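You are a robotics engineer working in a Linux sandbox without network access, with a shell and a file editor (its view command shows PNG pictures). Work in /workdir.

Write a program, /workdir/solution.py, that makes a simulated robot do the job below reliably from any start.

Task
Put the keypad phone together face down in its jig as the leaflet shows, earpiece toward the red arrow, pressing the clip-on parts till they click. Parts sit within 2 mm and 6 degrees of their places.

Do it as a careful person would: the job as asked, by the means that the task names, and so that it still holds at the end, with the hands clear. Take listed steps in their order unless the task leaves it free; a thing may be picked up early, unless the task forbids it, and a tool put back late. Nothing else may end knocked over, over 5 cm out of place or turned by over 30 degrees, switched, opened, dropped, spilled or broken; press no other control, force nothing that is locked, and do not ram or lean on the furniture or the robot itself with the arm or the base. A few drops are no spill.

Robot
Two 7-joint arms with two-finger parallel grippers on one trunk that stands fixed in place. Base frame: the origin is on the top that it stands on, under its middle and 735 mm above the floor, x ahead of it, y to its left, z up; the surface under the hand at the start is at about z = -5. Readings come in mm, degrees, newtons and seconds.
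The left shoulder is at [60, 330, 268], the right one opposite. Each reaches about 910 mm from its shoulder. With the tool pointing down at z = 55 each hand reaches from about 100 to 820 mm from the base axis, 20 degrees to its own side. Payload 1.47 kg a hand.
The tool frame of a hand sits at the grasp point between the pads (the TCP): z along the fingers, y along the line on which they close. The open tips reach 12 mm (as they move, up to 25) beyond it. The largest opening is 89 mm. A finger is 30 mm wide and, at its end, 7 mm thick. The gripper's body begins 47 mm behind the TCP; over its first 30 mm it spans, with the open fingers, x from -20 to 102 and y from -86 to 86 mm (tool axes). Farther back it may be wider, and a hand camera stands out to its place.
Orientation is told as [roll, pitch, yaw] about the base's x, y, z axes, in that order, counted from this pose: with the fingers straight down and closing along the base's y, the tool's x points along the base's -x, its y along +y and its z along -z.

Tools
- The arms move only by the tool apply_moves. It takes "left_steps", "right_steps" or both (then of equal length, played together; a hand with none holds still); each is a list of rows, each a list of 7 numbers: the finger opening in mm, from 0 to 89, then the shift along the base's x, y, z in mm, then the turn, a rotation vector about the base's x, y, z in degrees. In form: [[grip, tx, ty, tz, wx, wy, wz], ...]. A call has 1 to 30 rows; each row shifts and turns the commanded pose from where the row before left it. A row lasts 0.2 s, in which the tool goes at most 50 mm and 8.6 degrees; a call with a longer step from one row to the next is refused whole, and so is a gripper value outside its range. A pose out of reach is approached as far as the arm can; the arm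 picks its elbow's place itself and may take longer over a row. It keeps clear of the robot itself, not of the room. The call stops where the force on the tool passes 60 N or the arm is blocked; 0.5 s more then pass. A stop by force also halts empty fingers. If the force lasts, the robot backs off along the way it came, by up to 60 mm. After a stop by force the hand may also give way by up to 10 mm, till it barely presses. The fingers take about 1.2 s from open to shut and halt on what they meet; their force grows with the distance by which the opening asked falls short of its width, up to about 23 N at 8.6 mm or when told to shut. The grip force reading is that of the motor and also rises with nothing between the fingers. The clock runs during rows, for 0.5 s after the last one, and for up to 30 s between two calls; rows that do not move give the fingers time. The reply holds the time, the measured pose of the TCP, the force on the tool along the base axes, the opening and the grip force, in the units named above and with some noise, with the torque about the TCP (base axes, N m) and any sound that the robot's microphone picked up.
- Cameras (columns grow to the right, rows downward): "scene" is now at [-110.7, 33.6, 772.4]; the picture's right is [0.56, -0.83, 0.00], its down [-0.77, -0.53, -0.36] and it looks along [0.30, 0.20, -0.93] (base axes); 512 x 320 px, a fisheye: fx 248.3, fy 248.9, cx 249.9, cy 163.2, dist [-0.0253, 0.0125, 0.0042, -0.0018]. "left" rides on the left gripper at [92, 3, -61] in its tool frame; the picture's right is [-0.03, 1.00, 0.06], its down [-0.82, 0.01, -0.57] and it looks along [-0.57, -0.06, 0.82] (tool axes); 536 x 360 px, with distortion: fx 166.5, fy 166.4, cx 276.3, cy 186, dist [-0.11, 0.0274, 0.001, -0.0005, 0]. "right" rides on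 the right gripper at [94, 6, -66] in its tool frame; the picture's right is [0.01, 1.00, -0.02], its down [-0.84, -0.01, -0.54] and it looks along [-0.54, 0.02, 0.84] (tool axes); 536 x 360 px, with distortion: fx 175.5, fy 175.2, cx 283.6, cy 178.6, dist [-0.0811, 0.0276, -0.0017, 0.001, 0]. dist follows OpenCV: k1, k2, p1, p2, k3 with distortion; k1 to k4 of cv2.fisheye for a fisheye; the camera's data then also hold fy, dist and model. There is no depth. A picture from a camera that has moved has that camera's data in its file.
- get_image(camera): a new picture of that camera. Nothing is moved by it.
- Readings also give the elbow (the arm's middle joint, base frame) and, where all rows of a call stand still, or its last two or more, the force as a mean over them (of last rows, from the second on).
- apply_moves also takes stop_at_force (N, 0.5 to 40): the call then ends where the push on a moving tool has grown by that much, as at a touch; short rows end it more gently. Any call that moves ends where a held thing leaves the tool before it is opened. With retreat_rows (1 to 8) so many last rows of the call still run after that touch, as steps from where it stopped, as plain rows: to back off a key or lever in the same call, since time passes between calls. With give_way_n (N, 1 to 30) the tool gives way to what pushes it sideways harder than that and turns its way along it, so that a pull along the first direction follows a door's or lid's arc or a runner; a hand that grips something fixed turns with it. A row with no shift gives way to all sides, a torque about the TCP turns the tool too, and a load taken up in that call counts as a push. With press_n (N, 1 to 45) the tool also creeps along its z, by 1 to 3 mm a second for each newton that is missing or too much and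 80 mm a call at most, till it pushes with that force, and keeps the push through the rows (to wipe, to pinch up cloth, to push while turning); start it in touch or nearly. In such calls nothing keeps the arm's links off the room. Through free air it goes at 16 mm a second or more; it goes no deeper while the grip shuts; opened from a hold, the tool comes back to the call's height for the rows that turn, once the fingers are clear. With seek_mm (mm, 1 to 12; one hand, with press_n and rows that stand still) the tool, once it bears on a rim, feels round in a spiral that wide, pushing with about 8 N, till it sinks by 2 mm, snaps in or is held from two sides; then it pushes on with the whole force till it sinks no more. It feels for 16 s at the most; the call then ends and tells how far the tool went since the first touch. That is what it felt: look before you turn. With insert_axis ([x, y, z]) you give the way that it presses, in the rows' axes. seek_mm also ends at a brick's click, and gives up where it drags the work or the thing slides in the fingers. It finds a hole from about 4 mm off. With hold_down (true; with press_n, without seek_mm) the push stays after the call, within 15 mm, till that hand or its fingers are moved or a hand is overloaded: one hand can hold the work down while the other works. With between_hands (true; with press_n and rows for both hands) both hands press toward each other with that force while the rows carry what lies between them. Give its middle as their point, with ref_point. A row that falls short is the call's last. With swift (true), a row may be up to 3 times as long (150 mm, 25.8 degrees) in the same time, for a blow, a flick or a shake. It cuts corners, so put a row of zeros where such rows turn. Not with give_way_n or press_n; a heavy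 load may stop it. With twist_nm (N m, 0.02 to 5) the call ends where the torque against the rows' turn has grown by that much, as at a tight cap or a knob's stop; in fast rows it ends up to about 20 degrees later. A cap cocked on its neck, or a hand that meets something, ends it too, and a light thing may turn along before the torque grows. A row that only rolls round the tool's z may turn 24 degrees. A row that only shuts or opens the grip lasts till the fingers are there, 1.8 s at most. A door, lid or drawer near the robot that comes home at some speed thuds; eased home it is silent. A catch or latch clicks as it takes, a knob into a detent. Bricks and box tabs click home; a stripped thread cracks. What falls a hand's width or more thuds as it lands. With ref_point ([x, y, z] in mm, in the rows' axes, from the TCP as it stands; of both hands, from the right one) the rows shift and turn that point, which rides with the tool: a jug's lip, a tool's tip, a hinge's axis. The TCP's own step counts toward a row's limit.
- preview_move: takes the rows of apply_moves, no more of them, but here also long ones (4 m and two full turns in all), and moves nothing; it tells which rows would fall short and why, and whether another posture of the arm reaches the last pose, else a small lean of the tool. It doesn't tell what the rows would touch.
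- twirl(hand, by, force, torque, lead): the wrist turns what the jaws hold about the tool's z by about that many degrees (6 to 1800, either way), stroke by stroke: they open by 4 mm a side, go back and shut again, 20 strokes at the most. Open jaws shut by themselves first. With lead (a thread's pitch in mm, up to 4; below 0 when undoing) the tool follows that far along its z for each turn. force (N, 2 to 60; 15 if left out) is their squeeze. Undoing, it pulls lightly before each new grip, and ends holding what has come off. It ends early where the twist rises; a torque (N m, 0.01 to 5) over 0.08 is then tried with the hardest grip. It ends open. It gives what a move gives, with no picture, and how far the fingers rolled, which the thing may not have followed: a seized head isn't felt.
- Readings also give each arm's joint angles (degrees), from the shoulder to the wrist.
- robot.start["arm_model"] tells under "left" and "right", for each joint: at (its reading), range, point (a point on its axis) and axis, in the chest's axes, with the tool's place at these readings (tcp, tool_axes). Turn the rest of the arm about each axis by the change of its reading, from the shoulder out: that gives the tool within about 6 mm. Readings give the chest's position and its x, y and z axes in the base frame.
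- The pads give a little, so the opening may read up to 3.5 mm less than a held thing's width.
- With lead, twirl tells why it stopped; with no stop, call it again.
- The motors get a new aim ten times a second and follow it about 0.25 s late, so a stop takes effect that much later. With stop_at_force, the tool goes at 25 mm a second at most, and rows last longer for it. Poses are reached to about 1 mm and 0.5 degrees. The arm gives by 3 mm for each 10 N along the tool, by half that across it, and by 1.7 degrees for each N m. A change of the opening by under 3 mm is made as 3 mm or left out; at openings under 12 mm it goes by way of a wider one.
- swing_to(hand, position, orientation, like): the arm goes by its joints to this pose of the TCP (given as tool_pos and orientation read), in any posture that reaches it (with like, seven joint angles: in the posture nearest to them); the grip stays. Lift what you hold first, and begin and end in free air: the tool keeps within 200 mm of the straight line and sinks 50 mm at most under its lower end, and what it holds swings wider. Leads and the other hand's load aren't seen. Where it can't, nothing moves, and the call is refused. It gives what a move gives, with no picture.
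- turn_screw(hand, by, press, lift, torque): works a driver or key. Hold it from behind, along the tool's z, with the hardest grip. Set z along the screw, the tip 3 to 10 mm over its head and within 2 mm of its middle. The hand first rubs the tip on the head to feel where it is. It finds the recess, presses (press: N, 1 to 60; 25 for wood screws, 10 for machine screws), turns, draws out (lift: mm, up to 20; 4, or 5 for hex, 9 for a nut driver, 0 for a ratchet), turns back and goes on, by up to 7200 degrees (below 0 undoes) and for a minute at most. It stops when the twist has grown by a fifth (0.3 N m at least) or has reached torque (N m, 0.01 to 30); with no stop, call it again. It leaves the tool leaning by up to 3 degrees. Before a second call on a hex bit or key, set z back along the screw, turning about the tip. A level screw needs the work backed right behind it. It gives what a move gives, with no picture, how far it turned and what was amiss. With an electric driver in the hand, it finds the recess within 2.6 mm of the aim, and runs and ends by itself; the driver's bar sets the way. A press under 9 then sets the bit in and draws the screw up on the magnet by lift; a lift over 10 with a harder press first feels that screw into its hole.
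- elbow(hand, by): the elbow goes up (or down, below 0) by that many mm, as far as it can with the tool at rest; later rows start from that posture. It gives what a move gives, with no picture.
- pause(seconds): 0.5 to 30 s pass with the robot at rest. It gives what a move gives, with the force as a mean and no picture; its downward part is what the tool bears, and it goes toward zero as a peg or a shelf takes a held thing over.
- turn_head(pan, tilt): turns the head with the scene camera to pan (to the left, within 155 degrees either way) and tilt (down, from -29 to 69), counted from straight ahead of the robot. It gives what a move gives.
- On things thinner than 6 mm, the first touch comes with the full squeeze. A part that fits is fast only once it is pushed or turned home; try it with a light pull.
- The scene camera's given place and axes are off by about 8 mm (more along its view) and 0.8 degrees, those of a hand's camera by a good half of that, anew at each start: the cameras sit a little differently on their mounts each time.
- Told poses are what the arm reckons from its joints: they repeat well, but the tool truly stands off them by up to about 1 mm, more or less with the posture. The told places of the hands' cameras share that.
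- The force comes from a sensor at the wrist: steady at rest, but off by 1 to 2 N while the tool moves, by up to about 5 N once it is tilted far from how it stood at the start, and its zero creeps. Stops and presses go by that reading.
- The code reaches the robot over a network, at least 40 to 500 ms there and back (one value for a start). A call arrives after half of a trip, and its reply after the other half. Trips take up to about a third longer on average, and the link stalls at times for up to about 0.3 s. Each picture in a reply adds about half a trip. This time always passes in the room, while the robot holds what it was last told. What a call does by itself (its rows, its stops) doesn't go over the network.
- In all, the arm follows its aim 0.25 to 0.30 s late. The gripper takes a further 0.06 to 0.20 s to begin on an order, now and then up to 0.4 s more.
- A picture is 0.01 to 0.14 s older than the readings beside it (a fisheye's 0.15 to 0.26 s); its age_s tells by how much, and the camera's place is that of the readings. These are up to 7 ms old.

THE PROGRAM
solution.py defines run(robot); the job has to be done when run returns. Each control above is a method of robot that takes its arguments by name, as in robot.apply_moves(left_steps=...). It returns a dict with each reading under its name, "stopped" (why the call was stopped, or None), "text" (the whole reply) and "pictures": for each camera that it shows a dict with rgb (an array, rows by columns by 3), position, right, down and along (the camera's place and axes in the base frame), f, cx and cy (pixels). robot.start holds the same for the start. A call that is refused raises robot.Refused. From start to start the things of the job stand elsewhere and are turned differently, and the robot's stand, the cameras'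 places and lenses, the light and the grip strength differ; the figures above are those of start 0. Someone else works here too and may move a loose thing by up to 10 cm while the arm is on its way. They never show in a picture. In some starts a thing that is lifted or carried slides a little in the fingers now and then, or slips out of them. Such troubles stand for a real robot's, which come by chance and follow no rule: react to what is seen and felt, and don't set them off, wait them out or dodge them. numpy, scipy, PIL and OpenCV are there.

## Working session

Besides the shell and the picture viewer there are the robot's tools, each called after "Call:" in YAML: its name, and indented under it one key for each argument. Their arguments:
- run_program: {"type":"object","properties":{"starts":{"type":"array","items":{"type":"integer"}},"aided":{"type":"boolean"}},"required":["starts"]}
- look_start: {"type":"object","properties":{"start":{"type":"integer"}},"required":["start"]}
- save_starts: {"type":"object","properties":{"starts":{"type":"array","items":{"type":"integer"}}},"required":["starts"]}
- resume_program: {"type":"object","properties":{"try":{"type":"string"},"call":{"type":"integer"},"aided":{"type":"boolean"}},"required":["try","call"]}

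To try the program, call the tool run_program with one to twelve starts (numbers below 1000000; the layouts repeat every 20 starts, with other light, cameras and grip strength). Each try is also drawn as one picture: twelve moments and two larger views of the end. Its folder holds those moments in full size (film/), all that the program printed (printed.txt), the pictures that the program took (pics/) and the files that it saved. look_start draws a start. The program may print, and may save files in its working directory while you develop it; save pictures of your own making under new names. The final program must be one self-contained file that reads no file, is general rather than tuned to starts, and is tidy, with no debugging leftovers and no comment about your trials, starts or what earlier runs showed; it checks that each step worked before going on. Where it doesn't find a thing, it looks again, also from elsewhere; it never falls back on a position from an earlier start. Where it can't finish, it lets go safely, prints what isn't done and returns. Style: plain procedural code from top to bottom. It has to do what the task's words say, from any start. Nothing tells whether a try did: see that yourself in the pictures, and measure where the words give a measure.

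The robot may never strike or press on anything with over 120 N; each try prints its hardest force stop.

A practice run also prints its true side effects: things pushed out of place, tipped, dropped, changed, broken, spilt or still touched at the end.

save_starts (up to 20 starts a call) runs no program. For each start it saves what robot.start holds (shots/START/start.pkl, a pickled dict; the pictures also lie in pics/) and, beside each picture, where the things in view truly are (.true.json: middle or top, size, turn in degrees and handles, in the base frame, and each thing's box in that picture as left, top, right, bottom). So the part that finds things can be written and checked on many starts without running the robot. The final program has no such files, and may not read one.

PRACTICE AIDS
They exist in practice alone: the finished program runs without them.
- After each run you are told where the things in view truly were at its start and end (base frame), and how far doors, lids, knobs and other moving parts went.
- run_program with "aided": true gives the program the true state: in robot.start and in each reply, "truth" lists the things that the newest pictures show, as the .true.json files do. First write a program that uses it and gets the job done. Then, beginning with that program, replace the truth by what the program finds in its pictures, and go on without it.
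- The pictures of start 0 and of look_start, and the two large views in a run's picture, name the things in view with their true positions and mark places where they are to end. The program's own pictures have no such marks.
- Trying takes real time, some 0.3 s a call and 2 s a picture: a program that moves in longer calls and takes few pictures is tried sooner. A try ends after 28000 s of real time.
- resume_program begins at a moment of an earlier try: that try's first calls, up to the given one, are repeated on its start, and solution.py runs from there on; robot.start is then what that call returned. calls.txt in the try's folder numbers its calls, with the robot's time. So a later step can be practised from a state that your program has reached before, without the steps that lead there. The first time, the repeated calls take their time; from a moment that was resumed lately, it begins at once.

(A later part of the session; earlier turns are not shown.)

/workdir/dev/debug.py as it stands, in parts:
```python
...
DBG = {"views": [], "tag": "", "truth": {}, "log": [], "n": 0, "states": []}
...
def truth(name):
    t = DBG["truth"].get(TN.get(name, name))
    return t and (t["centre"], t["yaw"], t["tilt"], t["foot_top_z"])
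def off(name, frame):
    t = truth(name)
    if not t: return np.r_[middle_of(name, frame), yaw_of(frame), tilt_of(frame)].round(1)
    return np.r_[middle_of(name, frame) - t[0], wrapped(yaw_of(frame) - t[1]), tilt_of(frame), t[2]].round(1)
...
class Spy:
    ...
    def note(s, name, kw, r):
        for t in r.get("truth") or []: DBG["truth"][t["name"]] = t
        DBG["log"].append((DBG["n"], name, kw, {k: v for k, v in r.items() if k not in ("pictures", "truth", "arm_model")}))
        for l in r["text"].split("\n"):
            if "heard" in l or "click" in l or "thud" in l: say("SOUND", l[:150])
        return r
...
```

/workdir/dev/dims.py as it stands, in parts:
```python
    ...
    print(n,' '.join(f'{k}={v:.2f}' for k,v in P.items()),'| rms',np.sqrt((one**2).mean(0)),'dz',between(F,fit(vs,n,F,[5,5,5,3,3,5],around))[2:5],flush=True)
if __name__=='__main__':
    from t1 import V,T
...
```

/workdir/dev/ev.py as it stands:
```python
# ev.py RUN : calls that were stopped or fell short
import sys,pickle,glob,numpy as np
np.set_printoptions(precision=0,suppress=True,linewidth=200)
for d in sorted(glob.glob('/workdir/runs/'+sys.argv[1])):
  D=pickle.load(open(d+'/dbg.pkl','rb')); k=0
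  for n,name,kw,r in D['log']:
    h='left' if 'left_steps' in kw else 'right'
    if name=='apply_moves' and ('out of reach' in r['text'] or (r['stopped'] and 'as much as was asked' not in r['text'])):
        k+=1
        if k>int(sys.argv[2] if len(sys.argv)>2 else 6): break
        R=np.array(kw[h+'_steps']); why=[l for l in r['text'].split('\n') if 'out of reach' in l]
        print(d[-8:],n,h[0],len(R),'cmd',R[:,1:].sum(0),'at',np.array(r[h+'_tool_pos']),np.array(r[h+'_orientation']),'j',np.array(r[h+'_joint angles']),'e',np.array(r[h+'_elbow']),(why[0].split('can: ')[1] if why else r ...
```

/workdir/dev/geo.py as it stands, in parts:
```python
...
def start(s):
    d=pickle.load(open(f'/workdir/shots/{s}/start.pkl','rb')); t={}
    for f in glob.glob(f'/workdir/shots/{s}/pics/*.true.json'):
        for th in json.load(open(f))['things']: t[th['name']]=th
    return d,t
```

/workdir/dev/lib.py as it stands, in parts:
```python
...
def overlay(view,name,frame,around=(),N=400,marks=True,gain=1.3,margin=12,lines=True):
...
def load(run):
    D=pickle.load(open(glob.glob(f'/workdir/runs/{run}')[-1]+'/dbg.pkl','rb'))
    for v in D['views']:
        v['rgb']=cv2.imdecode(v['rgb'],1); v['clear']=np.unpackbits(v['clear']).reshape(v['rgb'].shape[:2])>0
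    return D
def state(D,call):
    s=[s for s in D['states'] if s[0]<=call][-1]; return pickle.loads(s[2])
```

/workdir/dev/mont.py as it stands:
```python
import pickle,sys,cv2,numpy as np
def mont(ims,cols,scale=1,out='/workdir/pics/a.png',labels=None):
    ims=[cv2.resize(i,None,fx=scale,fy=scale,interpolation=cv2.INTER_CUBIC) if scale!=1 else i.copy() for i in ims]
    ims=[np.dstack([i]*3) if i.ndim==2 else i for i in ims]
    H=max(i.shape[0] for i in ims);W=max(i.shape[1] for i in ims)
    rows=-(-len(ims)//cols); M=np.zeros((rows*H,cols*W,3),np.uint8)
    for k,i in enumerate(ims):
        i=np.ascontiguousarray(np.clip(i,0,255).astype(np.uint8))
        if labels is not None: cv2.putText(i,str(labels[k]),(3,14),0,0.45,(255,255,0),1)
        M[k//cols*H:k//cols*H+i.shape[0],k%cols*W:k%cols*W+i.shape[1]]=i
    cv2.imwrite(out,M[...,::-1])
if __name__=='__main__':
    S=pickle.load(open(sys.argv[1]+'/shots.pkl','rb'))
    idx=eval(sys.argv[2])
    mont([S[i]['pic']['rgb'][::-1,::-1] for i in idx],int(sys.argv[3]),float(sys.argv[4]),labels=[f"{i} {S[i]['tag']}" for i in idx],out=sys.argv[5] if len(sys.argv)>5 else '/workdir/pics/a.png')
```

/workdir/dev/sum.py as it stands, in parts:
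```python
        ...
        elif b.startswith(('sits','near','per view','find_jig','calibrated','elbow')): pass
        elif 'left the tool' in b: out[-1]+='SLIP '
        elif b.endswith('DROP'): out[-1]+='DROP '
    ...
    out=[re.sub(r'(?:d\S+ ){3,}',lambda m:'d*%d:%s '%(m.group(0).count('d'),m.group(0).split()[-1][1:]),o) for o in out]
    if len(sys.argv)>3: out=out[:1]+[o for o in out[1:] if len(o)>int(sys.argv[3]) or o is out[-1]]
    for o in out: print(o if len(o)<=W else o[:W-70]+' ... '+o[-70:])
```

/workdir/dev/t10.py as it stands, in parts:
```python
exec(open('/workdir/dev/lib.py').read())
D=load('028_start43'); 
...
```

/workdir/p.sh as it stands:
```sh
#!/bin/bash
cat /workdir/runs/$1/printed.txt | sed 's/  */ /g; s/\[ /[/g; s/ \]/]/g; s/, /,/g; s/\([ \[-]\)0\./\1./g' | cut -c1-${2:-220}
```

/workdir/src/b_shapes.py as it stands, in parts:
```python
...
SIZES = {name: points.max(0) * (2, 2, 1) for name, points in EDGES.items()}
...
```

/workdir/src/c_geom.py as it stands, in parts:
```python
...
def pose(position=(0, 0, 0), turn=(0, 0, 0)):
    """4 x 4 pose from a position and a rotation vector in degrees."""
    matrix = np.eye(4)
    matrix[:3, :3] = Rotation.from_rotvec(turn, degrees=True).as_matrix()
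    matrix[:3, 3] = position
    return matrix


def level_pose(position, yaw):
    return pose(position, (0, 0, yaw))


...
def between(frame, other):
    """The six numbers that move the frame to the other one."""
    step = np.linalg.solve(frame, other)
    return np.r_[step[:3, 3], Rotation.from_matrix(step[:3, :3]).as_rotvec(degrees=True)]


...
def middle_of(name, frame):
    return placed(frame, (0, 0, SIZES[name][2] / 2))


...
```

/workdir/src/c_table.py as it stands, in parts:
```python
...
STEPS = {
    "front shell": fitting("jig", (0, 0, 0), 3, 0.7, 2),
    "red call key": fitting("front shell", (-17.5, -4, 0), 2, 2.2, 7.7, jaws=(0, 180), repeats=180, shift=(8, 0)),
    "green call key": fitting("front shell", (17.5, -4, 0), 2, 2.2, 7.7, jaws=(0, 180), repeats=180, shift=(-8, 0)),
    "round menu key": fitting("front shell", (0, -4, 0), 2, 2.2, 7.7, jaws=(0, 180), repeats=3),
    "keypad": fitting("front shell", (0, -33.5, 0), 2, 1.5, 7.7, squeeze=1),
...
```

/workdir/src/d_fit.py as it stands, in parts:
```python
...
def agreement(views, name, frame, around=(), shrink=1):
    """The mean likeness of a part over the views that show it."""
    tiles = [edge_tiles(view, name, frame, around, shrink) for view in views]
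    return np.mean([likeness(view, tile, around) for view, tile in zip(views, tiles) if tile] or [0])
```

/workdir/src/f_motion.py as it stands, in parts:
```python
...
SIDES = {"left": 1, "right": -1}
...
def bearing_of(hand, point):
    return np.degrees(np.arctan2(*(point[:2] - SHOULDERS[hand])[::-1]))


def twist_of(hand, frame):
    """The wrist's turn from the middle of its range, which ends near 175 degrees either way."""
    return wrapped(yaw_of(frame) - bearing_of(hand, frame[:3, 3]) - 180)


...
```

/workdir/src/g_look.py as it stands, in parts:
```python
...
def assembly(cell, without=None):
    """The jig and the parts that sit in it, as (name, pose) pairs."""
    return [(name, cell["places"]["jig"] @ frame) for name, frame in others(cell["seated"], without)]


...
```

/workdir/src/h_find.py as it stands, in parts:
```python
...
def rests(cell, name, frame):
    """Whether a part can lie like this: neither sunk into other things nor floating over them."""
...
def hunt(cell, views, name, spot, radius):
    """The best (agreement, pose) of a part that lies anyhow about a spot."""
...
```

Call:
run_program:
  starts: [44,45,46,48,49,50]
  aided: true

```text
start 44: the program ran to its end; ended at 2008 s after 1338 calls; force stops 0; side effects: none; picture: runs/030_start44/film.png
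truly, at the start (base frame, mm): front shell middle [275.0, 137.0, 21.0], turned 96.0 degrees; display middle [226.0, 223.0, 19.0], turned -93.0 degrees; keypad middle [301.0, 227.0, 19.0], turned -82.0 degrees; round menu key middle [223.0, 294.0, 19.0], turned -87.0 degrees; green call key middle [278.0, 297.0, 19.0], turned -87.0 degrees; red call key middle [333.0, 299.0, 19.0], turned -87.0 degrees; earpiece middle [364.0, 232.0, 18.0], turned 103.0 degrees; green circuit board middle [279.0, -86.0, 17.0], turned 78.0 degrees; camera middle [398.0, -80.0, 19.0], turned 111.0 degrees; ringer speaker middle [415.0, -146.0, 18.0], turned -113.0 degrees; rear frame middle [284.0, -179.0, 22.0], turned -97.0 degrees; small battery middle [412.0, -239.0, 19.0], turned 177.0 degrees; orange back cover middle [292.0, -271.0, 20.0], turned 92.0 degrees; keypad phone leaflet middle [589.0, 36.0, 129.0], turned -89.0 degrees; phone jig middle [315.0, 23.0, 17.0], turned -87.0 degrees; keypad phone parts board middle [320.0, 23.0, 11.0], turned -87.0 degrees
truly, at the end (base frame, mm): front shell middle [316.0, 23.0, 29.0], turned -87.0 degrees; display middle [344.0, 24.0, 28.0], turned -87.0 degrees; keypad middle [283.0, 21.0, 28.0], turned -87.0 degrees; round menu key middle [312.0, 23.0, 28.0], turned -54.0 degrees; green call key middle [313.0, 6.0, 28.0], turned -88.0 degrees; red call key middle [312.0, 40.0, 28.0], turned -88.0 degrees; earpiece middle [370.0, 25.0, 29.0], turned -88.0 degrees; rear frame middle [316.0, 23.0, 35.0], turned -87.0 degrees; orange back cover middle [316.0, 23.0, 41.0], turned -87.0 degrees
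                                                                                                                                                                                                                                                                                                                                                                                                                                                                                                                                                                                                                                                                                                                                                                                                                                                                                                                                                                                                                                                                                                                                                                                                                                                                                                                                                                                                                                                                                                                                                                                                                                                                                                                                                                                                                                                                                                                                                                                                                                                                                                                                                                                                                                                                                                                                                                                                                                                                                                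                                                                        real 2548 cpu 174 views 199

start 45: the program ran to its end; ended at 1669 s after 942 calls; force stops 0; side effects: none; picture: runs/030_start45/film.png
truly, at the start (base frame, mm): front shell middle [266.0, 106.0, 21.0], turned -84.0 degrees; display middle [214.0, 209.0, 19.0], turned -94.0 degrees; keypad middle [289.0, 211.0, 19.0], turned -83.0 degrees; round menu key middle [212.0, 280.0, 19.0], turned -88.0 degrees; green call key middle [267.0, 282.0, 19.0], turned -88.0 degrees; red call key middle [322.0, 283.0, 19.0], turned -88.0 degrees; earpiece middle [351.0, 213.0, 18.0], turned 98.0 degrees; green circuit board middle [262.0, -109.0, 18.0], turned -101.0 degrees; camera middle [383.0, -95.0, 19.0], turned -88.0 degrees; ringer speaker middle [395.0, -162.0, 18.0], turned -49.0 degrees; rear frame middle [265.0, -194.0, 22.0], turned 92.0 degrees; small battery middle [401.0, -249.0, 19.0], turned -4.0 degrees; orange back cover middle [268.0, -281.0, 20.0], turned 92.0 degrees; keypad phone leaflet middle [570.0, 8.0, 129.0], turned -88.0 degrees; phone jig middle [300.0, 8.0, 17.0], turned -88.0 degrees; keypad phone parts board middle [305.0, 8.0, 11.0], turned -88.0 degrees
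truly, at the end (base frame, mm): front shell middle [298.0, 11.0, 29.0], turned -91.0 degrees; display middle [326.0, 11.0, 28.0], turned -91.0 degrees; keypad middle [265.0, 12.0, 28.0], turned -90.0 degrees; round menu key middle [294.0, 11.0, 28.0], turned -96.0 degrees; green call key middle [294.0, -6.0, 28.0], turned -91.0 degrees; red call key middle [294.0, 28.0, 28.0], turned -90.0 degrees; earpiece middle [353.0, 10.0, 29.0], turned -91.0 degrees; green circuit board middle [261.0, -66.0, 14.0], turned -91.0 degrees; camera middle [383.0, -95.0, 19.0], turned -88.0 degrees; ringer speaker middle [395.0, -162.0, 18.0], turned -49.0 degrees; rear frame middle [265.0, -194.0, 22.0], turned 92.0 degrees; small battery middle [401.0, -249.0, 19.0], turned -4.0 degrees; orange back cover middle [268.0, -281.0, 20.0], turned 92.0 degrees
                                                                                                                                                                                                                                                                                                                                                                                                                                                                                                                                                                                                                                                                                                                                                                                                                                                                                                                                                                                                                                                                                                                                                                                                                                                                                                                                                                                                                                                                                                                                                                                                        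                                                                                                                                                                                                                                                                                                                                                                                                                                                                                                                                                                                                                                                                                                                                                                                                                                                                                                                                                                real 1872 cpu 332 views 175

start 46: the program ran to its end; ended at 1475 s after 919 calls; force stops 0; side effects: none; picture: runs/030_start46/film.png
truly, at the start (base frame, mm): front shell middle [264.0, 106.0, 12.0], turned 96.0 degrees; display middle [220.0, 196.0, 10.0], turned 20.0 degrees; keypad middle [299.0, 190.0, 10.0], turned -80.0 degrees; round menu key middle [218.0, 255.0, 10.0], turned -85.0 degrees; green call key middle [273.0, 259.0, 10.0], turned -85.0 degrees; red call key middle [328.0, 264.0, 10.0], turned -85.0 degrees; earpiece middle [365.0, 197.0, 9.0], turned -97.0 degrees; green circuit board middle [289.0, -128.0, 8.0], turned -81.0 degrees; camera middle [410.0, -110.0, 10.0], turned -85.0 degrees; ringer speaker middle [424.0, -175.0, 9.0], turned -74.0 degrees; rear frame middle [298.0, -215.0, 13.0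], turned -99.0 degrees; small battery middle [437.0, -266.0, 10.0], turned 29.0 degrees; orange back cover middle [306.0, -303.0, 11.0], turned 95.0 degrees; keypad phone leaflet middle [599.0, -10.0, 116.0], turned -87.0 degrees; phone jig middle [321.0, -12.0, 8.0], turned -85.0 degrees; keypad phone parts board middle [326.0, -12.0, 2.0], turned -85.0 degrees
truly, at the end (base frame, mm): front shell middle [321.0, -13.0, 20.0], turned -85.0 degrees; display middle [349.0, -10.0, 19.0], turned -85.0 degrees; keypad middle [288.0, -15.0, 19.0], turned -85.0 degrees; green call key middle [318.0, -30.0, 19.0], turned -86.0 degrees; green circuit board middle [321.0, -13.0, 24.0], turned -85.0 degrees; camera middle [410.0, -110.0, 10.0], turned -85.0 degrees; ringer speaker middle [279.0, -17.0, 27.0], turned 95.0 degrees; rear frame middle [299.0, -215.0, 13.0], turned -99.0 degrees; small battery middle [437.0, -266.0, 10.0], turned 29.0 degrees; orange back cover middle [306.0, -303.0, 11.0], turned 95.0 degrees
                                                                                                                                                                                                                                                                                                                                                                                                                                                                                                                                                                                                                                                                                                                                                                                                                                                                                                                                                                                                                                                                                                                                                                                                                                                                                                                                                                                                                 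                                                                                                                                                                                                                                                                                                                                                                                                                                                                                                                                                                                                                                                                                                                                                                                                                                                                                                                                                                                                                                                                                                                                                        real 1425 cpu 89 views 144

start 48: the program ran to its end; ended at 3372 s after 1694 calls; force stops 0; side effects: none; picture: runs/030_start48/film.png
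truly, at the start (base frame, mm): front shell middle [248.0, 98.0, 19.0], turned -100.0 degrees; display middle [219.0, 202.0, 17.0], turned 75.0 degrees; keypad middle [288.0, 197.0, 17.0], turned -87.0 degrees; round menu key middle [215.0, 270.0, 17.0], turned -92.0 degrees; green call key middle [270.0, 268.0, 17.0], turned -92.0 degrees; red call key middle [325.0, 267.0, 17.0], turned -92.0 degrees; earpiece middle [353.0, 195.0, 16.0], turned -92.0 degrees; green circuit board middle [242.0, -121.0, 16.0], turned -86.0 degrees; camera middle [364.0, -116.0, 17.0], turned -64.0 degrees; ringer speaker middle [372.0, -182.0, 16.0], turned -63.0 degrees; rear frame middle [255.0, -211.0, 20.0], turned -95.0 degrees; small battery middle [366.0, -274.0, 17.0], turned -162.0 degrees; orange back cover middle [238.0, -294.0, 18.0], turned 88.0 degrees; keypad phone leaflet middle [557.0, -12.0, 126.0], turned -93.0 degrees; phone jig middle [287.0, -7.0, 15.0], turned -92.0 degrees; keypad phone parts board middle [292.0, -7.0, 9.0], turned -92.0 degrees
truly, at the end (base frame, mm): front shell middle [286.0, -7.0, 27.0], turned -92.0 degrees; rear frame middle [286.0, -7.0, 33.0], turned -92.0 degrees; orange back cover middle [286.0, -7.0, 39.0], turned -92.0 degrees
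                                                                                                                                                                                                                                                                                                                                                                                                                                                                                                                                                                                                                                                                                                                                                                                                                                                                                                                                                                                                                                                                                                                                                                                                                                                                                                                                                                                                                                                                                                                                                                                                                                                                                                                                                                                                                                                                                                                                                                                                                                                                                                                                                                                                                                                                                                                                                                                                                                                                                                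                                                                       real 3952 cpu 1031 views 433

start 49: the program ran to its end; ended at 2238 s after 922 calls; force stops 0; side effects: pressed on wallx+ with the arm or base; picture: runs/030_start49/film.png
truly, at the start (base frame, mm): front shell middle [327.0, 121.0, 16.0], turned -91.0 degrees; display middle [272.0, 230.0, 14.0], turned -99.0 degrees; keypad middle [347.0, 225.0, 14.0], turned -88.0 degrees; round menu key middle [276.0, 301.0, 14.0], turned -93.0 degrees; green call key middle [331.0, 297.0, 14.0], turned -93.0 degrees; red call key middle [386.0, 294.0, 14.0], turned -93.0 degrees; earpiece middle [414.0, 222.0, 13.0], turned -130.0 degrees; green circuit board middle [294.0, -85.0, 12.0], turned 105.0 degrees; camera middle [413.0, -88.0, 13.0], turned -93.0 degrees; ringer speaker middle [415.0, -159.0, 13.0], turned 69.0 degrees; rear frame middle [288.0, -176.0, 17.0], turned 87.0 degrees; small battery middle [411.0, -246.0, 13.0], turned -170.0 degrees; orange back cover middle [292.0, -263.0, 15.0], turned 89.0 degrees; keypad phone leaflet middle [607.0, 7.0, 123.0], turned -93.0 degrees; phone jig middle [340.0, 21.0, 12.0], turned -93.0 degrees; keypad phone parts board middle [345.0, 21.0, 6.0], turned -93.0 degrees
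truly, at the end (base frame, mm): front shell middle [332.0, 88.0, 18.0], turned -92.0 degrees; display middle [272.0, 230.0, 14.0], turned -99.0 degrees; keypad middle [347.0, 225.0, 14.0], turned -88.0 degrees; round menu key middle [276.0, 301.0, 14.0], turned -93.0 degrees; earpiece middle [414.0, 222.0, 13.0], turned -130.0 degrees; green circuit board middle [294.0, -85.0, 12.0], turned 105.0 degrees; camera middle [413.0, -88.0, 13.0], turned -93.0 degrees; ringer speaker middle [415.0, -159.0, 13.0], turned 69.0 degrees; rear frame middle [288.0, -176.0, 17.0], turned 87.0 degrees; small battery middle [411.0, -246.0, 13.0], turned -170.0 degrees; orange back cover middle [292.0, -263.0, 15.0], turned 89.0 degrees
                                                                                                                                                                                                                                                                                                                                                                                                                                                                                                                                                                                                                                                                                                                                                                                                                                                                                                                                                                                                                                                                                                                                                                                                                                                                                                                                                                                                                                                                                                                                                                                                                                                                                                                                  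                                                                                                                                                                                                                                                                                                                                                                                                                                                                                                                                                                                                                                                                                                                                                                                                                                      real 2378 cpu 897 views 322

start 50: the program ran to its end; ended at 1715 s after 1005 calls; force stops 0; side effects: none; picture: runs/030_start50/film.png
truly, at the start (base frame, mm): front shell middle [291.0, 84.0, 20.0], turned -113.0 degrees; display middle [269.0, 167.0, 18.0], turned -100.0 degrees; keypad middle [344.0, 161.0, 18.0], turned -89.0 degrees; round menu key middle [274.0, 238.0, 18.0], turned -94.0 degrees; green call key middle [329.0, 233.0, 18.0], turned -94.0 degrees; red call key middle [384.0, 229.0, 18.0], turned -94.0 degrees; earpiece middle [406.0, 157.0, 17.0], turned -106.0 degrees; green circuit board middle [291.0, -152.0, 16.0], turned -78.0 degrees; camera middle [404.0, -156.0, 17.0], turned 87.0 degrees; ringer speaker middle [411.0, -227.0, 17.0], turned -69.0 degrees; rear frame middle [254.0, -238.0, 21.0], turned 93.0 degrees; small battery middle [399.0, -308.0, 17.0], turned 179.0 degrees; orange back cover middle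 [254.0, -323.0, 19.0], turned 79.0 degrees; phone jig middle [333.0, -43.0, 16.0], turned -94.0 degrees; keypad phone parts board middle [338.0, -43.0, 10.0], turned -94.0 degrees; keypad phone leaflet middle [593.0, -118.0, 122.0], turned -94.0 degrees
truly, at the end (base frame, mm): front shell middle [336.0, -30.0, 31.0], turned -100.0 degrees; display middle [363.0, -35.0, 29.0], turned -100.0 degrees; keypad middle [292.0, 51.0, 17.0], turned 165.0 degrees; round menu key middle [332.0, -29.0, 29.0], turned 167.0 degrees; green call key middle [328.0, -44.0, 31.0], turned -114.0 degrees; red call key middle [335.0, -12.0, 30.0], turned 80.0 degrees; earpiece middle [390.0, -40.0, 29.0], turned -100.0 degrees; green circuit board middle [340.0, -114.0, 8.0], turned -103.0 degrees; camera middle [404.0, -156.0, 17.0], turned 87.0 degrees; ringer speaker middle [411.0, -227.0, 17.0], turned -69.0 degrees; rear frame middle [254.0, -239.0, 21.0], turned 93.0 degrees; small battery middle [399.0, -308.0, 17.0], turned 179.0 degrees; orange back cover middle [254.0, -323.0, 19.0], turned 79.0 degrees; label feeder middle [300.0, 748.0, 34.0], turned -64.0 degrees
                                                                                                                                                                                                                                                                                                                                                                                                                                                                                                                                                                                                                                                                                                                                                                                                                                                                                                                                                                                                                                                                                                                                                                                                                                                              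                                                                                                                                                                                                                                                                                                                                                                                                                                                                                                                                                                                                                                                                                                                                                                                                                                                                                                                                                                                                                                                                                                                                                                                                                                                                                                          real 1745 cpu 338 views 185
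```

```bash
cd /workdir; sed -i "s/elif 'left the tool' in b: out\[-1\]+='SLIP '/elif 'left the tool' in b: out[-1]+='SLIP '\n        elif b.endswith('DROP'): out[-1]+='DROP '/" dev/sum.py; python3 - <<'E'
s=open('/workdir/dev/sum.py').read()
s=s.replace("    if len(sys.argv)>3:","    out=[re.sub(r'(?:d\\S+ ){3,}',lambda m:'d*%d:%s '%(m.group(0).count('d'),m.group(0).split()[-1][1:]),o) for o in out]\n    if len(sys.argv)>3:")
open('/workdir/dev/sum.py','w').write(s)
E
python3 dev/sum.py '030*' 330 105; python3 dev/ev.py '030*' 4 | grep -v 'left the tool'
```

```text
030_start44 
249 v46 round : R.89 g DROP c R.98 R.97 <blocked 6.8> lay(35 19 6.3 0) <blocked 7.5> lay(50 19 6.3 0) g setdown(0 cost 23) R.89 g s(.92 .77) d.2 R.98 p.4 
345 v59 keypad: c L.95 g DROP c L.92 <blocked 7.5> lay(26 38 9.9 0) g setdown(8 cost 15) c <keypad: the right hand fell short of its aim> c R.92 g s(.82 .88) d*7:3.2 R.97 p1.2 g s(.96 .16) d1.1 d.7 R.85 p-.2 
513 v79 displa: R.91 g DROP c R.93 R.93 g SLIP c R.92 lay(20 40 11.3 3) g setdown(-15 cost 30) R.9 g s(.89 .89) d.6 R.89 p.1 
626 v96 earpie: c L.83 g DROP c L.97 L.96 lay(18 7 2.9 14) g setdown(167 cost 20) c R.94 R.95 <push earpiece right [. 8.] cost 115> R.96 <push earpiece right [-22. -39.] cost 56> R.97 <push earpiece left [-15. 43.] cost 64> c L.92 <push earpiece left [-10. 17. ... 1) g setdown(171 cost 49) SLIP c L.89 c R.97 g s(.81 .7) d.7 R.86 p.5 
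997 v149 camera: R.93 g DROP c R.96 R.97 lay(14 12 5.2 10) g setdown(166 cost 33) R.97 g s(.93 .85) d*3:1.8 R.93 p1.6 SNAP F33. p.5 
1098 v162 rear f: R.86 g DROP c R.42 R.7 R.84 lay(26 56 6.0 20) g setdown(1 cost 96) R.92 g s(.87 .89) d3.4 d.6 R.89 p1.3 SNAP F37.3 p.3 
1244 v182 back c: R.84 g DROP CHECKFAIL c R.89 R.87 lay(18 56 8.4 25) g setdown(8 cost 102) R.93 g s(.84 .87) SNAP d1.1 R.91 p.7 <The phone is put together.> 
1332 v198 parkin: <real 2548 cpu 174 views 199> 
030_start45 
365 v72 displa: c R.86 g DROP c R.9 R.87 <blocked 4.3> lay(10 40 6.5 0) g setdown(0 cost 22) R.85 g s(.83 .76) d.7 R.93 p.3 
561 v100 circui: L.87 g DROP c L.85 L.87 g <circuit board: the fingers didn't close on the circuit board> c L.88 g SLIP c L.85 L.81 <push circuit board left [6. 5.] cost 112> L.81 <push circuit board left [-8. .] cost 113> L.8 lay(52 50 1.5 13) <blocked 13.7>  ... rd: no success in 16 attempts). Not put in: circuit board, ringer sp> 
933 v174 parkin: <real 1872 cpu 332 views 175> 
030_start46 
144 v32 red ca: L.94 g DROP c L.89 L.87 lay(22 12 6.3 0) g setdown(0 cost 12) L.94 g s(.93 .85) d1.9 L.88 lay(16 13 2.9 11) g setdown(164 cost 16) L.95 lay(15 12 5.6 11) g setdown(160 cost 21) L.94 lay(11 12 6.3 0) g setdown(0 cost 17) L.96 g s(.92 .88) d-.7 L.92 p-.2 
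325 v54 green : L.93 lay(6 13 6.3 0) g setdown(0 cost 24) c <green call key: the right hand fell short of its aim> c R.5 R.56 survey(green c .97 [-2.4 -1.5 5.6 179.4 1.2 .]) R.97 <green call key: the left hand fell short of its aim> c R.97 g DROP c R.91 R.89 < ...  lay(10 13 6.3 0) g setdown(0 cost 19) R.95 g s(.96 .87) d.4 R.89 p.1 
749 v126 ringer: L.97 g DROP c L.96 L.97 lay(40 30 3.2 10) <blocked 4.2> lay(40 14 2.8 12) <blocked 5.2> lay(70 30 4.2 10) <blocked 5.2> lay(73 14 2.3 12) g setdown(171 cost 41) SLIP c R.98 g s(.88 .67) d1.2 R.91 p1.1 SNAP F6.2 p-.1 
869 v141 camera: R.96 <camera: the right hand fell short of its aim> <camera: the right hand fell short of its aim> <camera: the right hand fell short of its aim> <camera: the right hand fell short of its aim> <camera: the right hand fell short of its aim> <ca ... success in 16 attempts). Not put in: camera, rear frame, battery, ba> 
913 v143 parkin: <parking: the right hand fell short of its aim> <parking: the right hand fell short of its aim> <parking: the right hand fell short of its aim> <The hands could not be taken clear.> <real 1425 cpu 89 views 144> 
030_start48 
73 v21 front : c L.69 L.72 g DROP c L.61 L.57 L.56 survey(front s .64) L.58 L.55 survey(front s .63) L.57 L.56 L.79 L.82 L.82 <front shell: the front shell is nowhere to be seen> survey(front s .64) c L.55 L.57 survey(front s .66) L.56 L.56 survey(front s .63) ... 3. 10.]) L.61 L.61 g s(.88 .62) d.5 L.96 g s(.89 .72) d*4:-. L.95 p.3 
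912 v317 red ca: L.93 g s(.81 .82) d1.1 d.8 L.9 lay(57 17 2.6 1) g setdown(-12 cost 15) L.92 g s(.82 .81) d.3 L.82 lay(13 12 2.9 14) g <red call key: the fingers didn't close on the red call key> c L.87 p. 
1414 v392 camera: R.92 g DROP c R.85 R.92 lay(24 12 5.0 0) g setdown(0 cost 24) R.98 g s(.71 .81) d1.7 d1.9 R.93 p1.7 SNAP F11.8 p.7 
1689 v432 parkin: <real 3952 cpu 1031 views 433> 
030_start49 
72 v21 front : c L.64 L.66 g DROP c L.52 L.45 survey(front s .67 [-1.6 2.4 4.6 -178.3 21.2 22.]) L.53 L.51 survey(front s .70 [-1.5 2.6 4.5 -178.4 21.6 22.]) L.53 L.54 survey(front s .71 [-.7 2.2 4.3 -178.8 21.7 22.]) L.54 L.5 L.83 L.92 c R.87 <front shell: th ... : no success in 16 attempts). Not put in: front shell, red call key,> 
918 v321 parkin: <real 2378 cpu 897 views 322> 
030_start50 
177 v44 red ca: L.94 g DROP CHECKFAIL c L.91 L.86 lay(21 13 10.5 4) g setdown(86 cost 13) c R.97 g s(.66 .57) d-.2 R.91 p.1 
334 v69 round : L.93 g DROP c L.93 L.93 lay(33 19 8.3 3) <blocked 7.4> lay(44 19 3.6 21) g setdown(16 cost 17) L.96 g s(.71 .63) d-.3 L.97 p-.5 
437 v82 keypad: L.95 g DROP c L.95 L.95 <blocked 7.4> lay(10 38 12.6 0) g setdown(-13 cost 16) c R.96 g s(.58 .15) d1.9 d1.9 R.97 p-.3 
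586 v102 earpie: R.95 g DROP c R.89 R.75 lay(14 16 2.7 3) g <earpiece: the fingers didn't close on the earpiece> c R.97 R.95 g s(.65 .73) d.6 R.85 p.3 
677 v119 circui: R.79 g DROP c R.11 R.12 survey(circuit .89) c L.78 <push circuit board left [8. -1.] cost 113> L.77 <push circuit board left [-8. 1.] cost 117> L.79 <push circuit board left [-8. 1.] cost 140> L.78 <push circuit board left [8. -1.] cost 137> L ... rd: no success in 16 attempts). Not put in: circuit board, ringer sp> 
999 v184 parkin: <real 1745 cpu 338 views 185> 
_start44 437 r 5 cmd [ 55. 100.  -4.   0.   0.  -0.] at [454. 275.  68.] [-0.  0.  3.] j [  55.   77.   11.   21.  -11.   82. -124.] e [223. -81. 285.] row 3 (row 3: the arm is stretched; short by 15.0 mm and 0.0 degrees)
_start46 362 r 7 cmd [ 60. 122.  -5.   0.  -0.  37.] at [462. 271.  60.] [-0.  0.  2.] j [  52.   78.   22.   22.  -22.   82. -122.] e [226. -84. 283.] row 5 (row 5: the arm is stretched; short by 8.0 mm and 2.0 degrees)
_start46 407 l 14 cmd [106. -95. -52.  -0.   0. -89.] at [343. 268. 107.] [-1.  1. 65.] j [ 24. -25. -14. 163.  -8.  42. -97.] e [ -8. 374. 555.] row 5 (row 5: the arm would meet the other arm; short by 12.0 mm and 7.0 degrees)
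_start46 879 r 13 cmd [-0.  0.  0. -0. -0. 84.] at [ 409. -111.   72.] [ -0.  -0. -90.] j [ -20.   88.   96.  114.   95.  -95. -175.] e [ 353. -380.  284.] row 11 (row 11: joint 6, 7 at its end (1 is at the shoulder); short by 1.0 mm and 5.0 degrees)
_start49 325 r 4 cmd [ 0.  0. 43.  0.  0.  0.] at [ 330. -294.  152.] [  0.  -1. -94.] j [-126.   47.  136.  159.  -36.   64.  -48.] e [ -23. -505.  494.] stopped in row 3 (right hand): the arm was blocked (forearm on something outside); the commanded pose is now the measured one
_start49 518 r 4 cmd [-20. -41.   2.   0.   0.   2.] at [ 292. -179.   61.] [  0.   0. 176.] j [-82.  49. 105. 162. -62.  56.  81.] e [ 141. -532.  471.] stopped in row 1 (right hand): the arm was blocked (forearm on something outside); the commanded pose is now the measured one
_start49 524 r 5 cmd [  -7. -105.    0.    0.    0.    0.] at [ 339. -252.  132.] [  1.   0. -94.] j [-114.   44.  129.  158.  -40.   58.  -40.] e [  24. -510.  503.] stopped in row 4 (right hand): the arm was blocked (forearm on something outside); the commanded pose is now the measured one
_start49 725 r 4 cmd [-21. -41.   2.   0.   0.   3.] at [ 296. -178.   62.] [  0.   0. 176.] j [-82.  49. 105. 162. -62.  56.  82.] e [ 141. -532.  472.] stopped in row 1 (right hand): the arm was blocked (forearm on something outside); the commanded pose is now the measured one
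```

```bash
cd /workdir && cat > dev/jl.py <<'E'
# jl.py RUN hand a b : joint log
import sys,pickle,glob,numpy as np
D=pickle.load(open(glob.glob('/workdir/runs/'+sys.argv[1])[-1]+'/dbg.pkl','rb')); h=sys.argv[2]; last=np.zeros(7); I=lambda a:' '.join(str(int(round(x))) for x in a)
for n,name,kw,r in D['log']:
    if int(sys.argv[3])<=n<=int(sys.argv[4]) and h+'_elbow' in r:
        j=np.array(r[h+'_joint angles'])
        if np.abs(j-last).max()>12 or name!='apply_moves' and name!='get_image': print(n,name[:3],len(kw.get(h+'_steps',[])),'|',I(r[h+'_tool_pos']),I(r[h+'_orientation'][2:]),'| j',I(j),'| e',I(r[h+'_elbow'])); last=j
E
python3 dev/jl.py 030_start46 right 860 882; python3 dev/jl.py 030_start49 right 296 330; python3 dev/jl.py 030_start49 right 505 519
```

```text
860 app 4 | 280 -17 71 -175 | j 26 28 38 114 156 -46 -107 | e 204 -225 507
862 app 14 | 279 -16 71 -85 | j 4 46 72 118 126 -58 -170 | e 278 -265 460
871 app 13 | 343 -124 71 -169 | j -12 32 62 124 141 -48 -116 | e 240 -321 505
872 elb 0 | 344 -124 71 -169 | j 3 23 41 122 157 -43 -132 | e 211 -288 521
875 app 4 | 410 -111 58 -169 | j 5 35 37 107 152 -48 -134 | e 258 -280 485
879 app 13 | 409 -111 72 -90 | j -20 88 96 114 95 -95 -175 | e 353 -380 284
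880 app 5 | 409 -111 72 -130 | j -20 67 84 113 109 -76 -141 | e 334 -372 377
882 app 6 | 416 -309 291 -148 | j -58 52 108 105 131 -94 -157 | e 220 -492 460
296 app 0 | 420 -440 370 -160 | j -6 -20 -9 113 -3 86 -34 | e 10 -334 562
298 app 9 | 367 -314 224 131 | j -12 -33 13 147 8 66 45 | e -53 -294 541
299 app 8 | 333 -229 126 86 | j -13 -32 34 160 23 50 96 | e -48 -275 540
300 elb 0 | 333 -229 127 86 | j -8 -30 29 160 19 49 99 | e -44 -291 544
302 app 5 | 340 -124 127 86 | j -6 -19 43 150 18 46 116 | e 3 -288 557
304 app 5 | 348 -19 128 86 | j -9 -1 56 135 1 45 140 | e 93 -291 561
306 app 14 | 313 22 74 176 | j -7 17 61 135 -23 39 76 | e 173 -297 541
310 app 25 | 369 89 65 -1 | j -8 55 74 112 -60 65 -88 | e 314 -315 423
314 app 14 | 331 51 65 -91 | j -11 37 69 125 -48 51 -1 | e 259 -319 490
318 app 7 | 344 -81 128 -94 | j -61 35 105 142 -42 56 -13 | e 180 -443 516
319 elb 0 | 344 -80 127 -94 | j -91 13 132 144 -13 45 -34 | e 98 -362 562
321 app 5 | 336 -184 127 -94 | j -106 31 133 156 -29 51 -35 | e 63 -458 537
323 app 5 | 329 -290 128 -94 | j -124 46 130 161 -40 60 -46 | e -12 -510 494
326 app 8 | 344 -79 127 -94 | j -95 12 137 144 -11 45 -36 | e 94 -355 563
328 app 5 | 336 -184 128 -94 | j -110 30 136 156 -26 50 -38 | e 56 -448 541
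330 app 5 | 328 -289 127 -94 | j -126 45 133 162 -37 58 -48 | e -16 -498 502
505 app 11 | 256 -95 63 -164 | j -77 21 122 160 -32 35 57 | e 120 -396 552
506 elb 0 | 255 -96 62 -164 | j -86 17 132 161 -24 33 52 | e 103 -380 558
512 app 5 | 249 -174 62 177 | j -106 32 136 171 -36 39 67 | e 61 -461 535
518 app 4 | 292 -179 61 176 | j -82 49 105 162 -62 56 81 | e 141 -532 471
519 app 14 | 343 -79 127 -94 | j -52 58 103 140 -60 73 0 | e 249 -490 434
```

```bash
cd /workdir && cat > /tmp/t11.py <<'E'
exec(open('/workdir/dev/lib.py').read())
from scipy.optimize import least_squares
M=pickle.load(open('/workdir/shots/0/start.pkl','rb'))['arm_model']
def fk(h,q):
    m=M[h]; T=np.eye(4)
    for p,a,d in zip(m['point'],m['axis'],np.subtract(q,m['at'])): T=T@pose(p)@pose(turn=np.multiply(a,d))@pose(np.negative(p))
    E=pose(m['tcp']); E[:3,:3]=np.array(m['tool_axes']).T; return T@E
D=pickle.load(open('/workdir/runs/026_start54/dbg.pkl','rb')); out=[]
for n,_,_,r in D['log'][::5]:
  for h in SIDES:
    if h+'_elbow' not in r or r[h+'_tool_pos'][2]>300: continue
    q=np.array(r[h+'_joint angles']); T=fk(h,q); F=level_pose(r[h+'_tool_pos'],r[h+'_orientation'][2])
    g=np.array([-SIDES[h]*bearing_of(h,F[:3,3]),q[1]*np.cos(np.radians(q[2])),0,q[3],0,abs(q[5]),SIDES[h]*twist_of(h,F)])
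    s=least_squares(lambda x:np.r_[between(T,fk(h,x))*10,(x-g)*.01],g).x
    P=np.array([fk(h,q+(s-q)*t)[:3,3]-T[:3,3] for t in np.linspace(0,1,7)])
    out.append((max(abs(q[2]),abs(q[4])),P[:,2].min(),np.abs(P[:,:2]).max(),abs(s[2])))
O=np.array(out)
for a,b in [(0,15),(15,25),(25,35),(35,50),(50,90),(90,180)]:
    o=O[(O[:,0]>=a)&(O[:,0]<b)]
    if len(o): print(a,b,len(o),'sag',o[:,1].min().round(1),'side',o[:,2].max().round(1),'j3 after',o[:,3].max().round(1))
E
python3 /tmp/t11.py
```

```text
0 15 11 sag -0.0 side 0.2 j3 after 0.3
15 25 5 sag -0.1 side 0.7 j3 after 0.1
25 35 22 sag -15.5 side 7.3 j3 after 0.2
35 50 35 sag -22.7 side 11.4 j3 after 0.3
50 90 25 sag -41.8 side 21.7 j3 after 0.1
90 180 15 sag -68.3 side 62.0 j3 after 0.2
```

```bash
cd /workdir && cat > /tmp/t12.py <<'E'
exec(open('/workdir/dev/lib.py').read())
ims=[]
for r,I in (('030_start48',(25,)),('030_start49',(25,31))):
    D=load(r)
    for i in I:
        S=D['views'][i]['scene']
        ims+=[overlay(D['views'][i],*S[-1],S[:-1],N=340,lines=l,gain=1.2,margin=10,marks=False) for l in (0,1)]
mont(ims,4)
E
python3 /tmp/t12.py
```

```text
(no output)
```

View /workdir/pics/a.png

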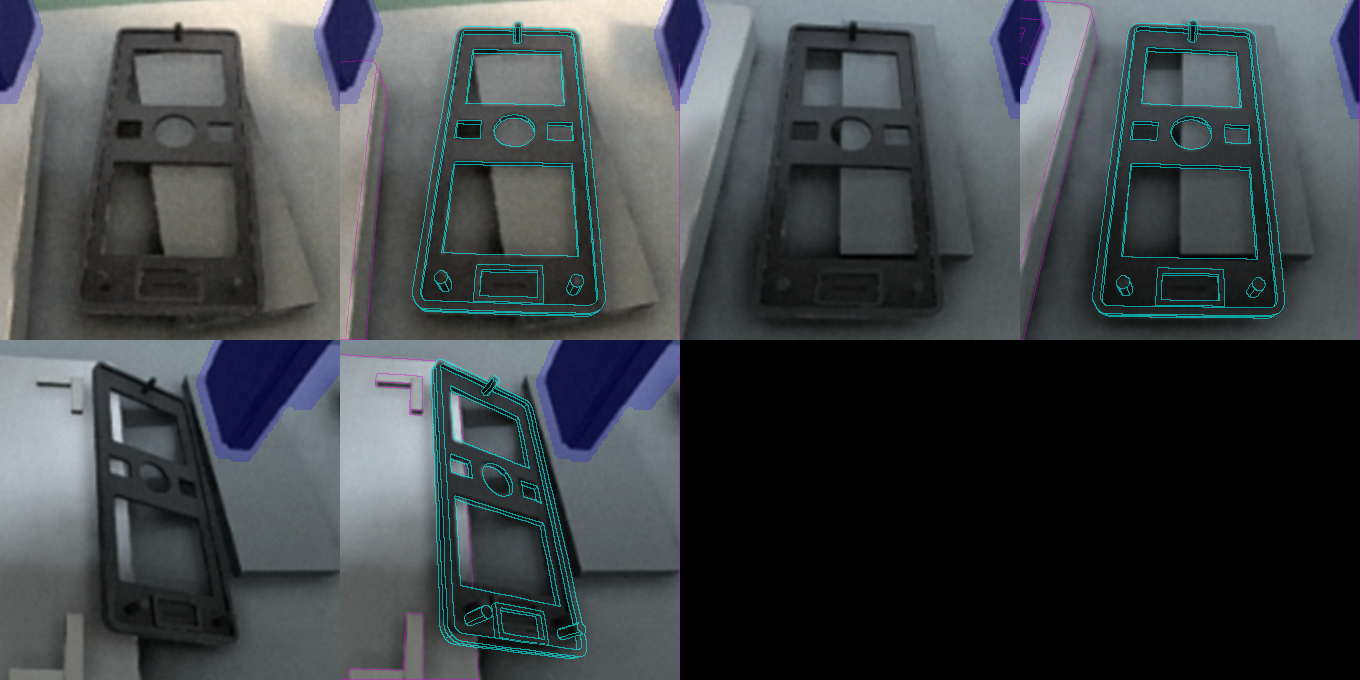

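```bash
cd /workdir && cat > dev/mkset.py <<'E'
# builds /tmp/set{k}.pkl: (name, label, views, frame, around) positives and hunted negatives
exec(open('/workdir/dev/lib.py').read())
out=[]; rng=np.random.default_rng(int(sys.argv[1]))
for run in sys.argv[2:]:
    D=load(run); V=D['views']; C=[i for i,v in enumerate(V) if v.get('scene') and 'sight' not in v['tag']]; seen={}
    for i in C:
        name,F=V[i]['scene'][-1]; DBG['truth']=V[i]['truth']; o=off(name,F)
        key=(name,tuple(np.round(F[:3,3]/8)))
        if np.abs(o[:2]).max()<2.5 and abs(o[2])<5 and abs(o[4]-min(o[5],180-o[5]))<(3 if SIZES[name].max()>35 else 9) and seen.get(key,0)<2:
            seen[key]=seen.get(key,0)+1; out.append((name,1,V[i-1:i+1],F,V[i]['scene'][:-1],(run,i)))
    for name in STEPS:
        for i in rng.choice(C,5):
            cell=state(D,V[i]['call']); DBG['truth']=V[i]['truth']; spot=middle_of(*V[i]['scene'][-1])
            if not truth(name) or name in cell['seated'] and np.linalg.norm((spot-cell['places']['jig'][:3,3])[:2])<150: continue
            cell['seated'].pop(name,None); cell['places'][V[i]['scene'][-1][0]]=V[i]['scene'][-1][1]; cell['places']['jig']=V[i]['scene'][0][1]
            if np.linalg.norm((spot-truth(name)[0])[:2])<70: continue
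            s,F=hunt(cell,V[i-1:i+1],name,spot,60)
            if np.linalg.norm(off(name,F)[:2])>SIZES[name].max()*.7: out.append((name,0 if rests(cell,name,F) else -1,V[i-1:i+1],F,assembly(cell),(run,i)))
pickle.dump(out,open(f'/tmp/set{sys.argv[1]}.pkl','wb'))
E
cat > dev/evset.py <<'E'
exec(open('/workdir/dev/lib.py').read())
S=[e for f in glob.glob('/tmp/set*.pkl') for e in pickle.load(open(f,'rb'))]
def report():
    for name in STEPS:
        P=sorted(agreement(e[2],name,e[3],e[4]) for e in S if e[0]==name and e[1]==1); N=sorted(agreement(e[2],name,e[3],e[4])*(.7 if e[1] else 1) for e in S if e[0]==name and e[1]<1)
        f=lambda a:' '.join('%d'%round(100*x) for x in a)
        print(name[:7],len(P),'pos',f(P[:4]),'med',f([np.median(P)]),'| neg',len(N),f(N[-3:]))
if __name__=='__main__': report()
E
time (python3 dev/mkset.py 0 030_start44 030_start48 030_start45 026_start47 & python3 dev/mkset.py 1 030_start49 030_start46 026_start59 026_start54; wait); python3 dev/evset.py
```

```text
Still running in the background as job /tmp/bash_jobs.1000/4046d912ac81 (pid 7270).
```

```bash
cd /workdir && ./p.sh 030_start50 150 | grep -A7 '== red' | tail -5;  ./p.sh 030_start50 150 | grep -A8 '== circ'; python3 - <<'E'
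import pickle,numpy as np
D=pickle.load(open('/workdir/runs/030_start50/dbg.pkl','rb')); last={}
for i,v in enumerate(D['views']):
    for n in ('phone jig','keypad','green call key'):
        t=v['truth'].get(n)
        if t and (n not in last or np.abs(np.subtract(last[n],t['centre'])).max()>1.5): print(i,v['call'],v['tag'],n,t['centre'],t['yaw'],t['tilt']); last[n]=t['centre']
E
```

```text
red call key: DROP
[203 v48] check failed left jig .70 [.4 .7 .6 -.]
[205 v49] find_jig .95 [1.4 .2 -.3 -.1 1.1 .]
[209 v51] check left jig .72 [-. .3 .6 -.2]
[214 v53] near .13 [-6.9 -26.8 22.2 -9.6 3.2 90.]
[677 v119] == circuit board
[680 v119] elbow right [63. 34.] [.1 -.2 -.1]
[685 v121] locate circuit board right .79 [-.5 .2 .5 -.4 .4 .] foot 8.54 
[693 v121] grip right 49.9 [.4 .6 .] 1.0
circuit board: DROP
[704 v123] check right jig .76 [.4 .3 .3 .1]
[708 v125] near -.1 [17.1 70.7 15.4 -.6 .6 22.]
[708 v125] locate circuit board right .11 [-36.2 73.4 -3. -91.3 4.9 22.] foot 5.72 jig .75 [-. -.2 . .]
[712 v127] near .1 [-33. 69.6 -1.3 88. 11.8 22.]
0 9 looking round phone jig [333.0, -43.0, 16.0] -94.0 0
0 9 looking round keypad [344.0, 161.0, 18.0] -89.0 0
0 9 looking round green call key [329.0, 233.0, 18.0] -94.0 0
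67 319 green call key sight green call key [327.0, -61.0, 31.0] -94.0 0
68 327 green call key green call key [328.0, -60.0, 26.0] -94.0 0
85 460 keypad keypad [333.0, 115.0, 15.0] -91.0 13
91 500 keypad keypad [441.0, 49.0, 10.0] -95.0 0
95 530 keypad sight keypad [302.0, -40.0, 34.0] -94.0 1
96 540 keypad keypad [301.0, -40.0, 26.0] -94.0 0
150 837 circuit board phone jig [336.0, -32.0, 16.0] -98.0 0
150 837 circuit board keypad [292.0, 51.0, 17.0] 165.0 161
150 837 circuit board green call key [328.0, -44.0, 31.0] -114.0 47
```

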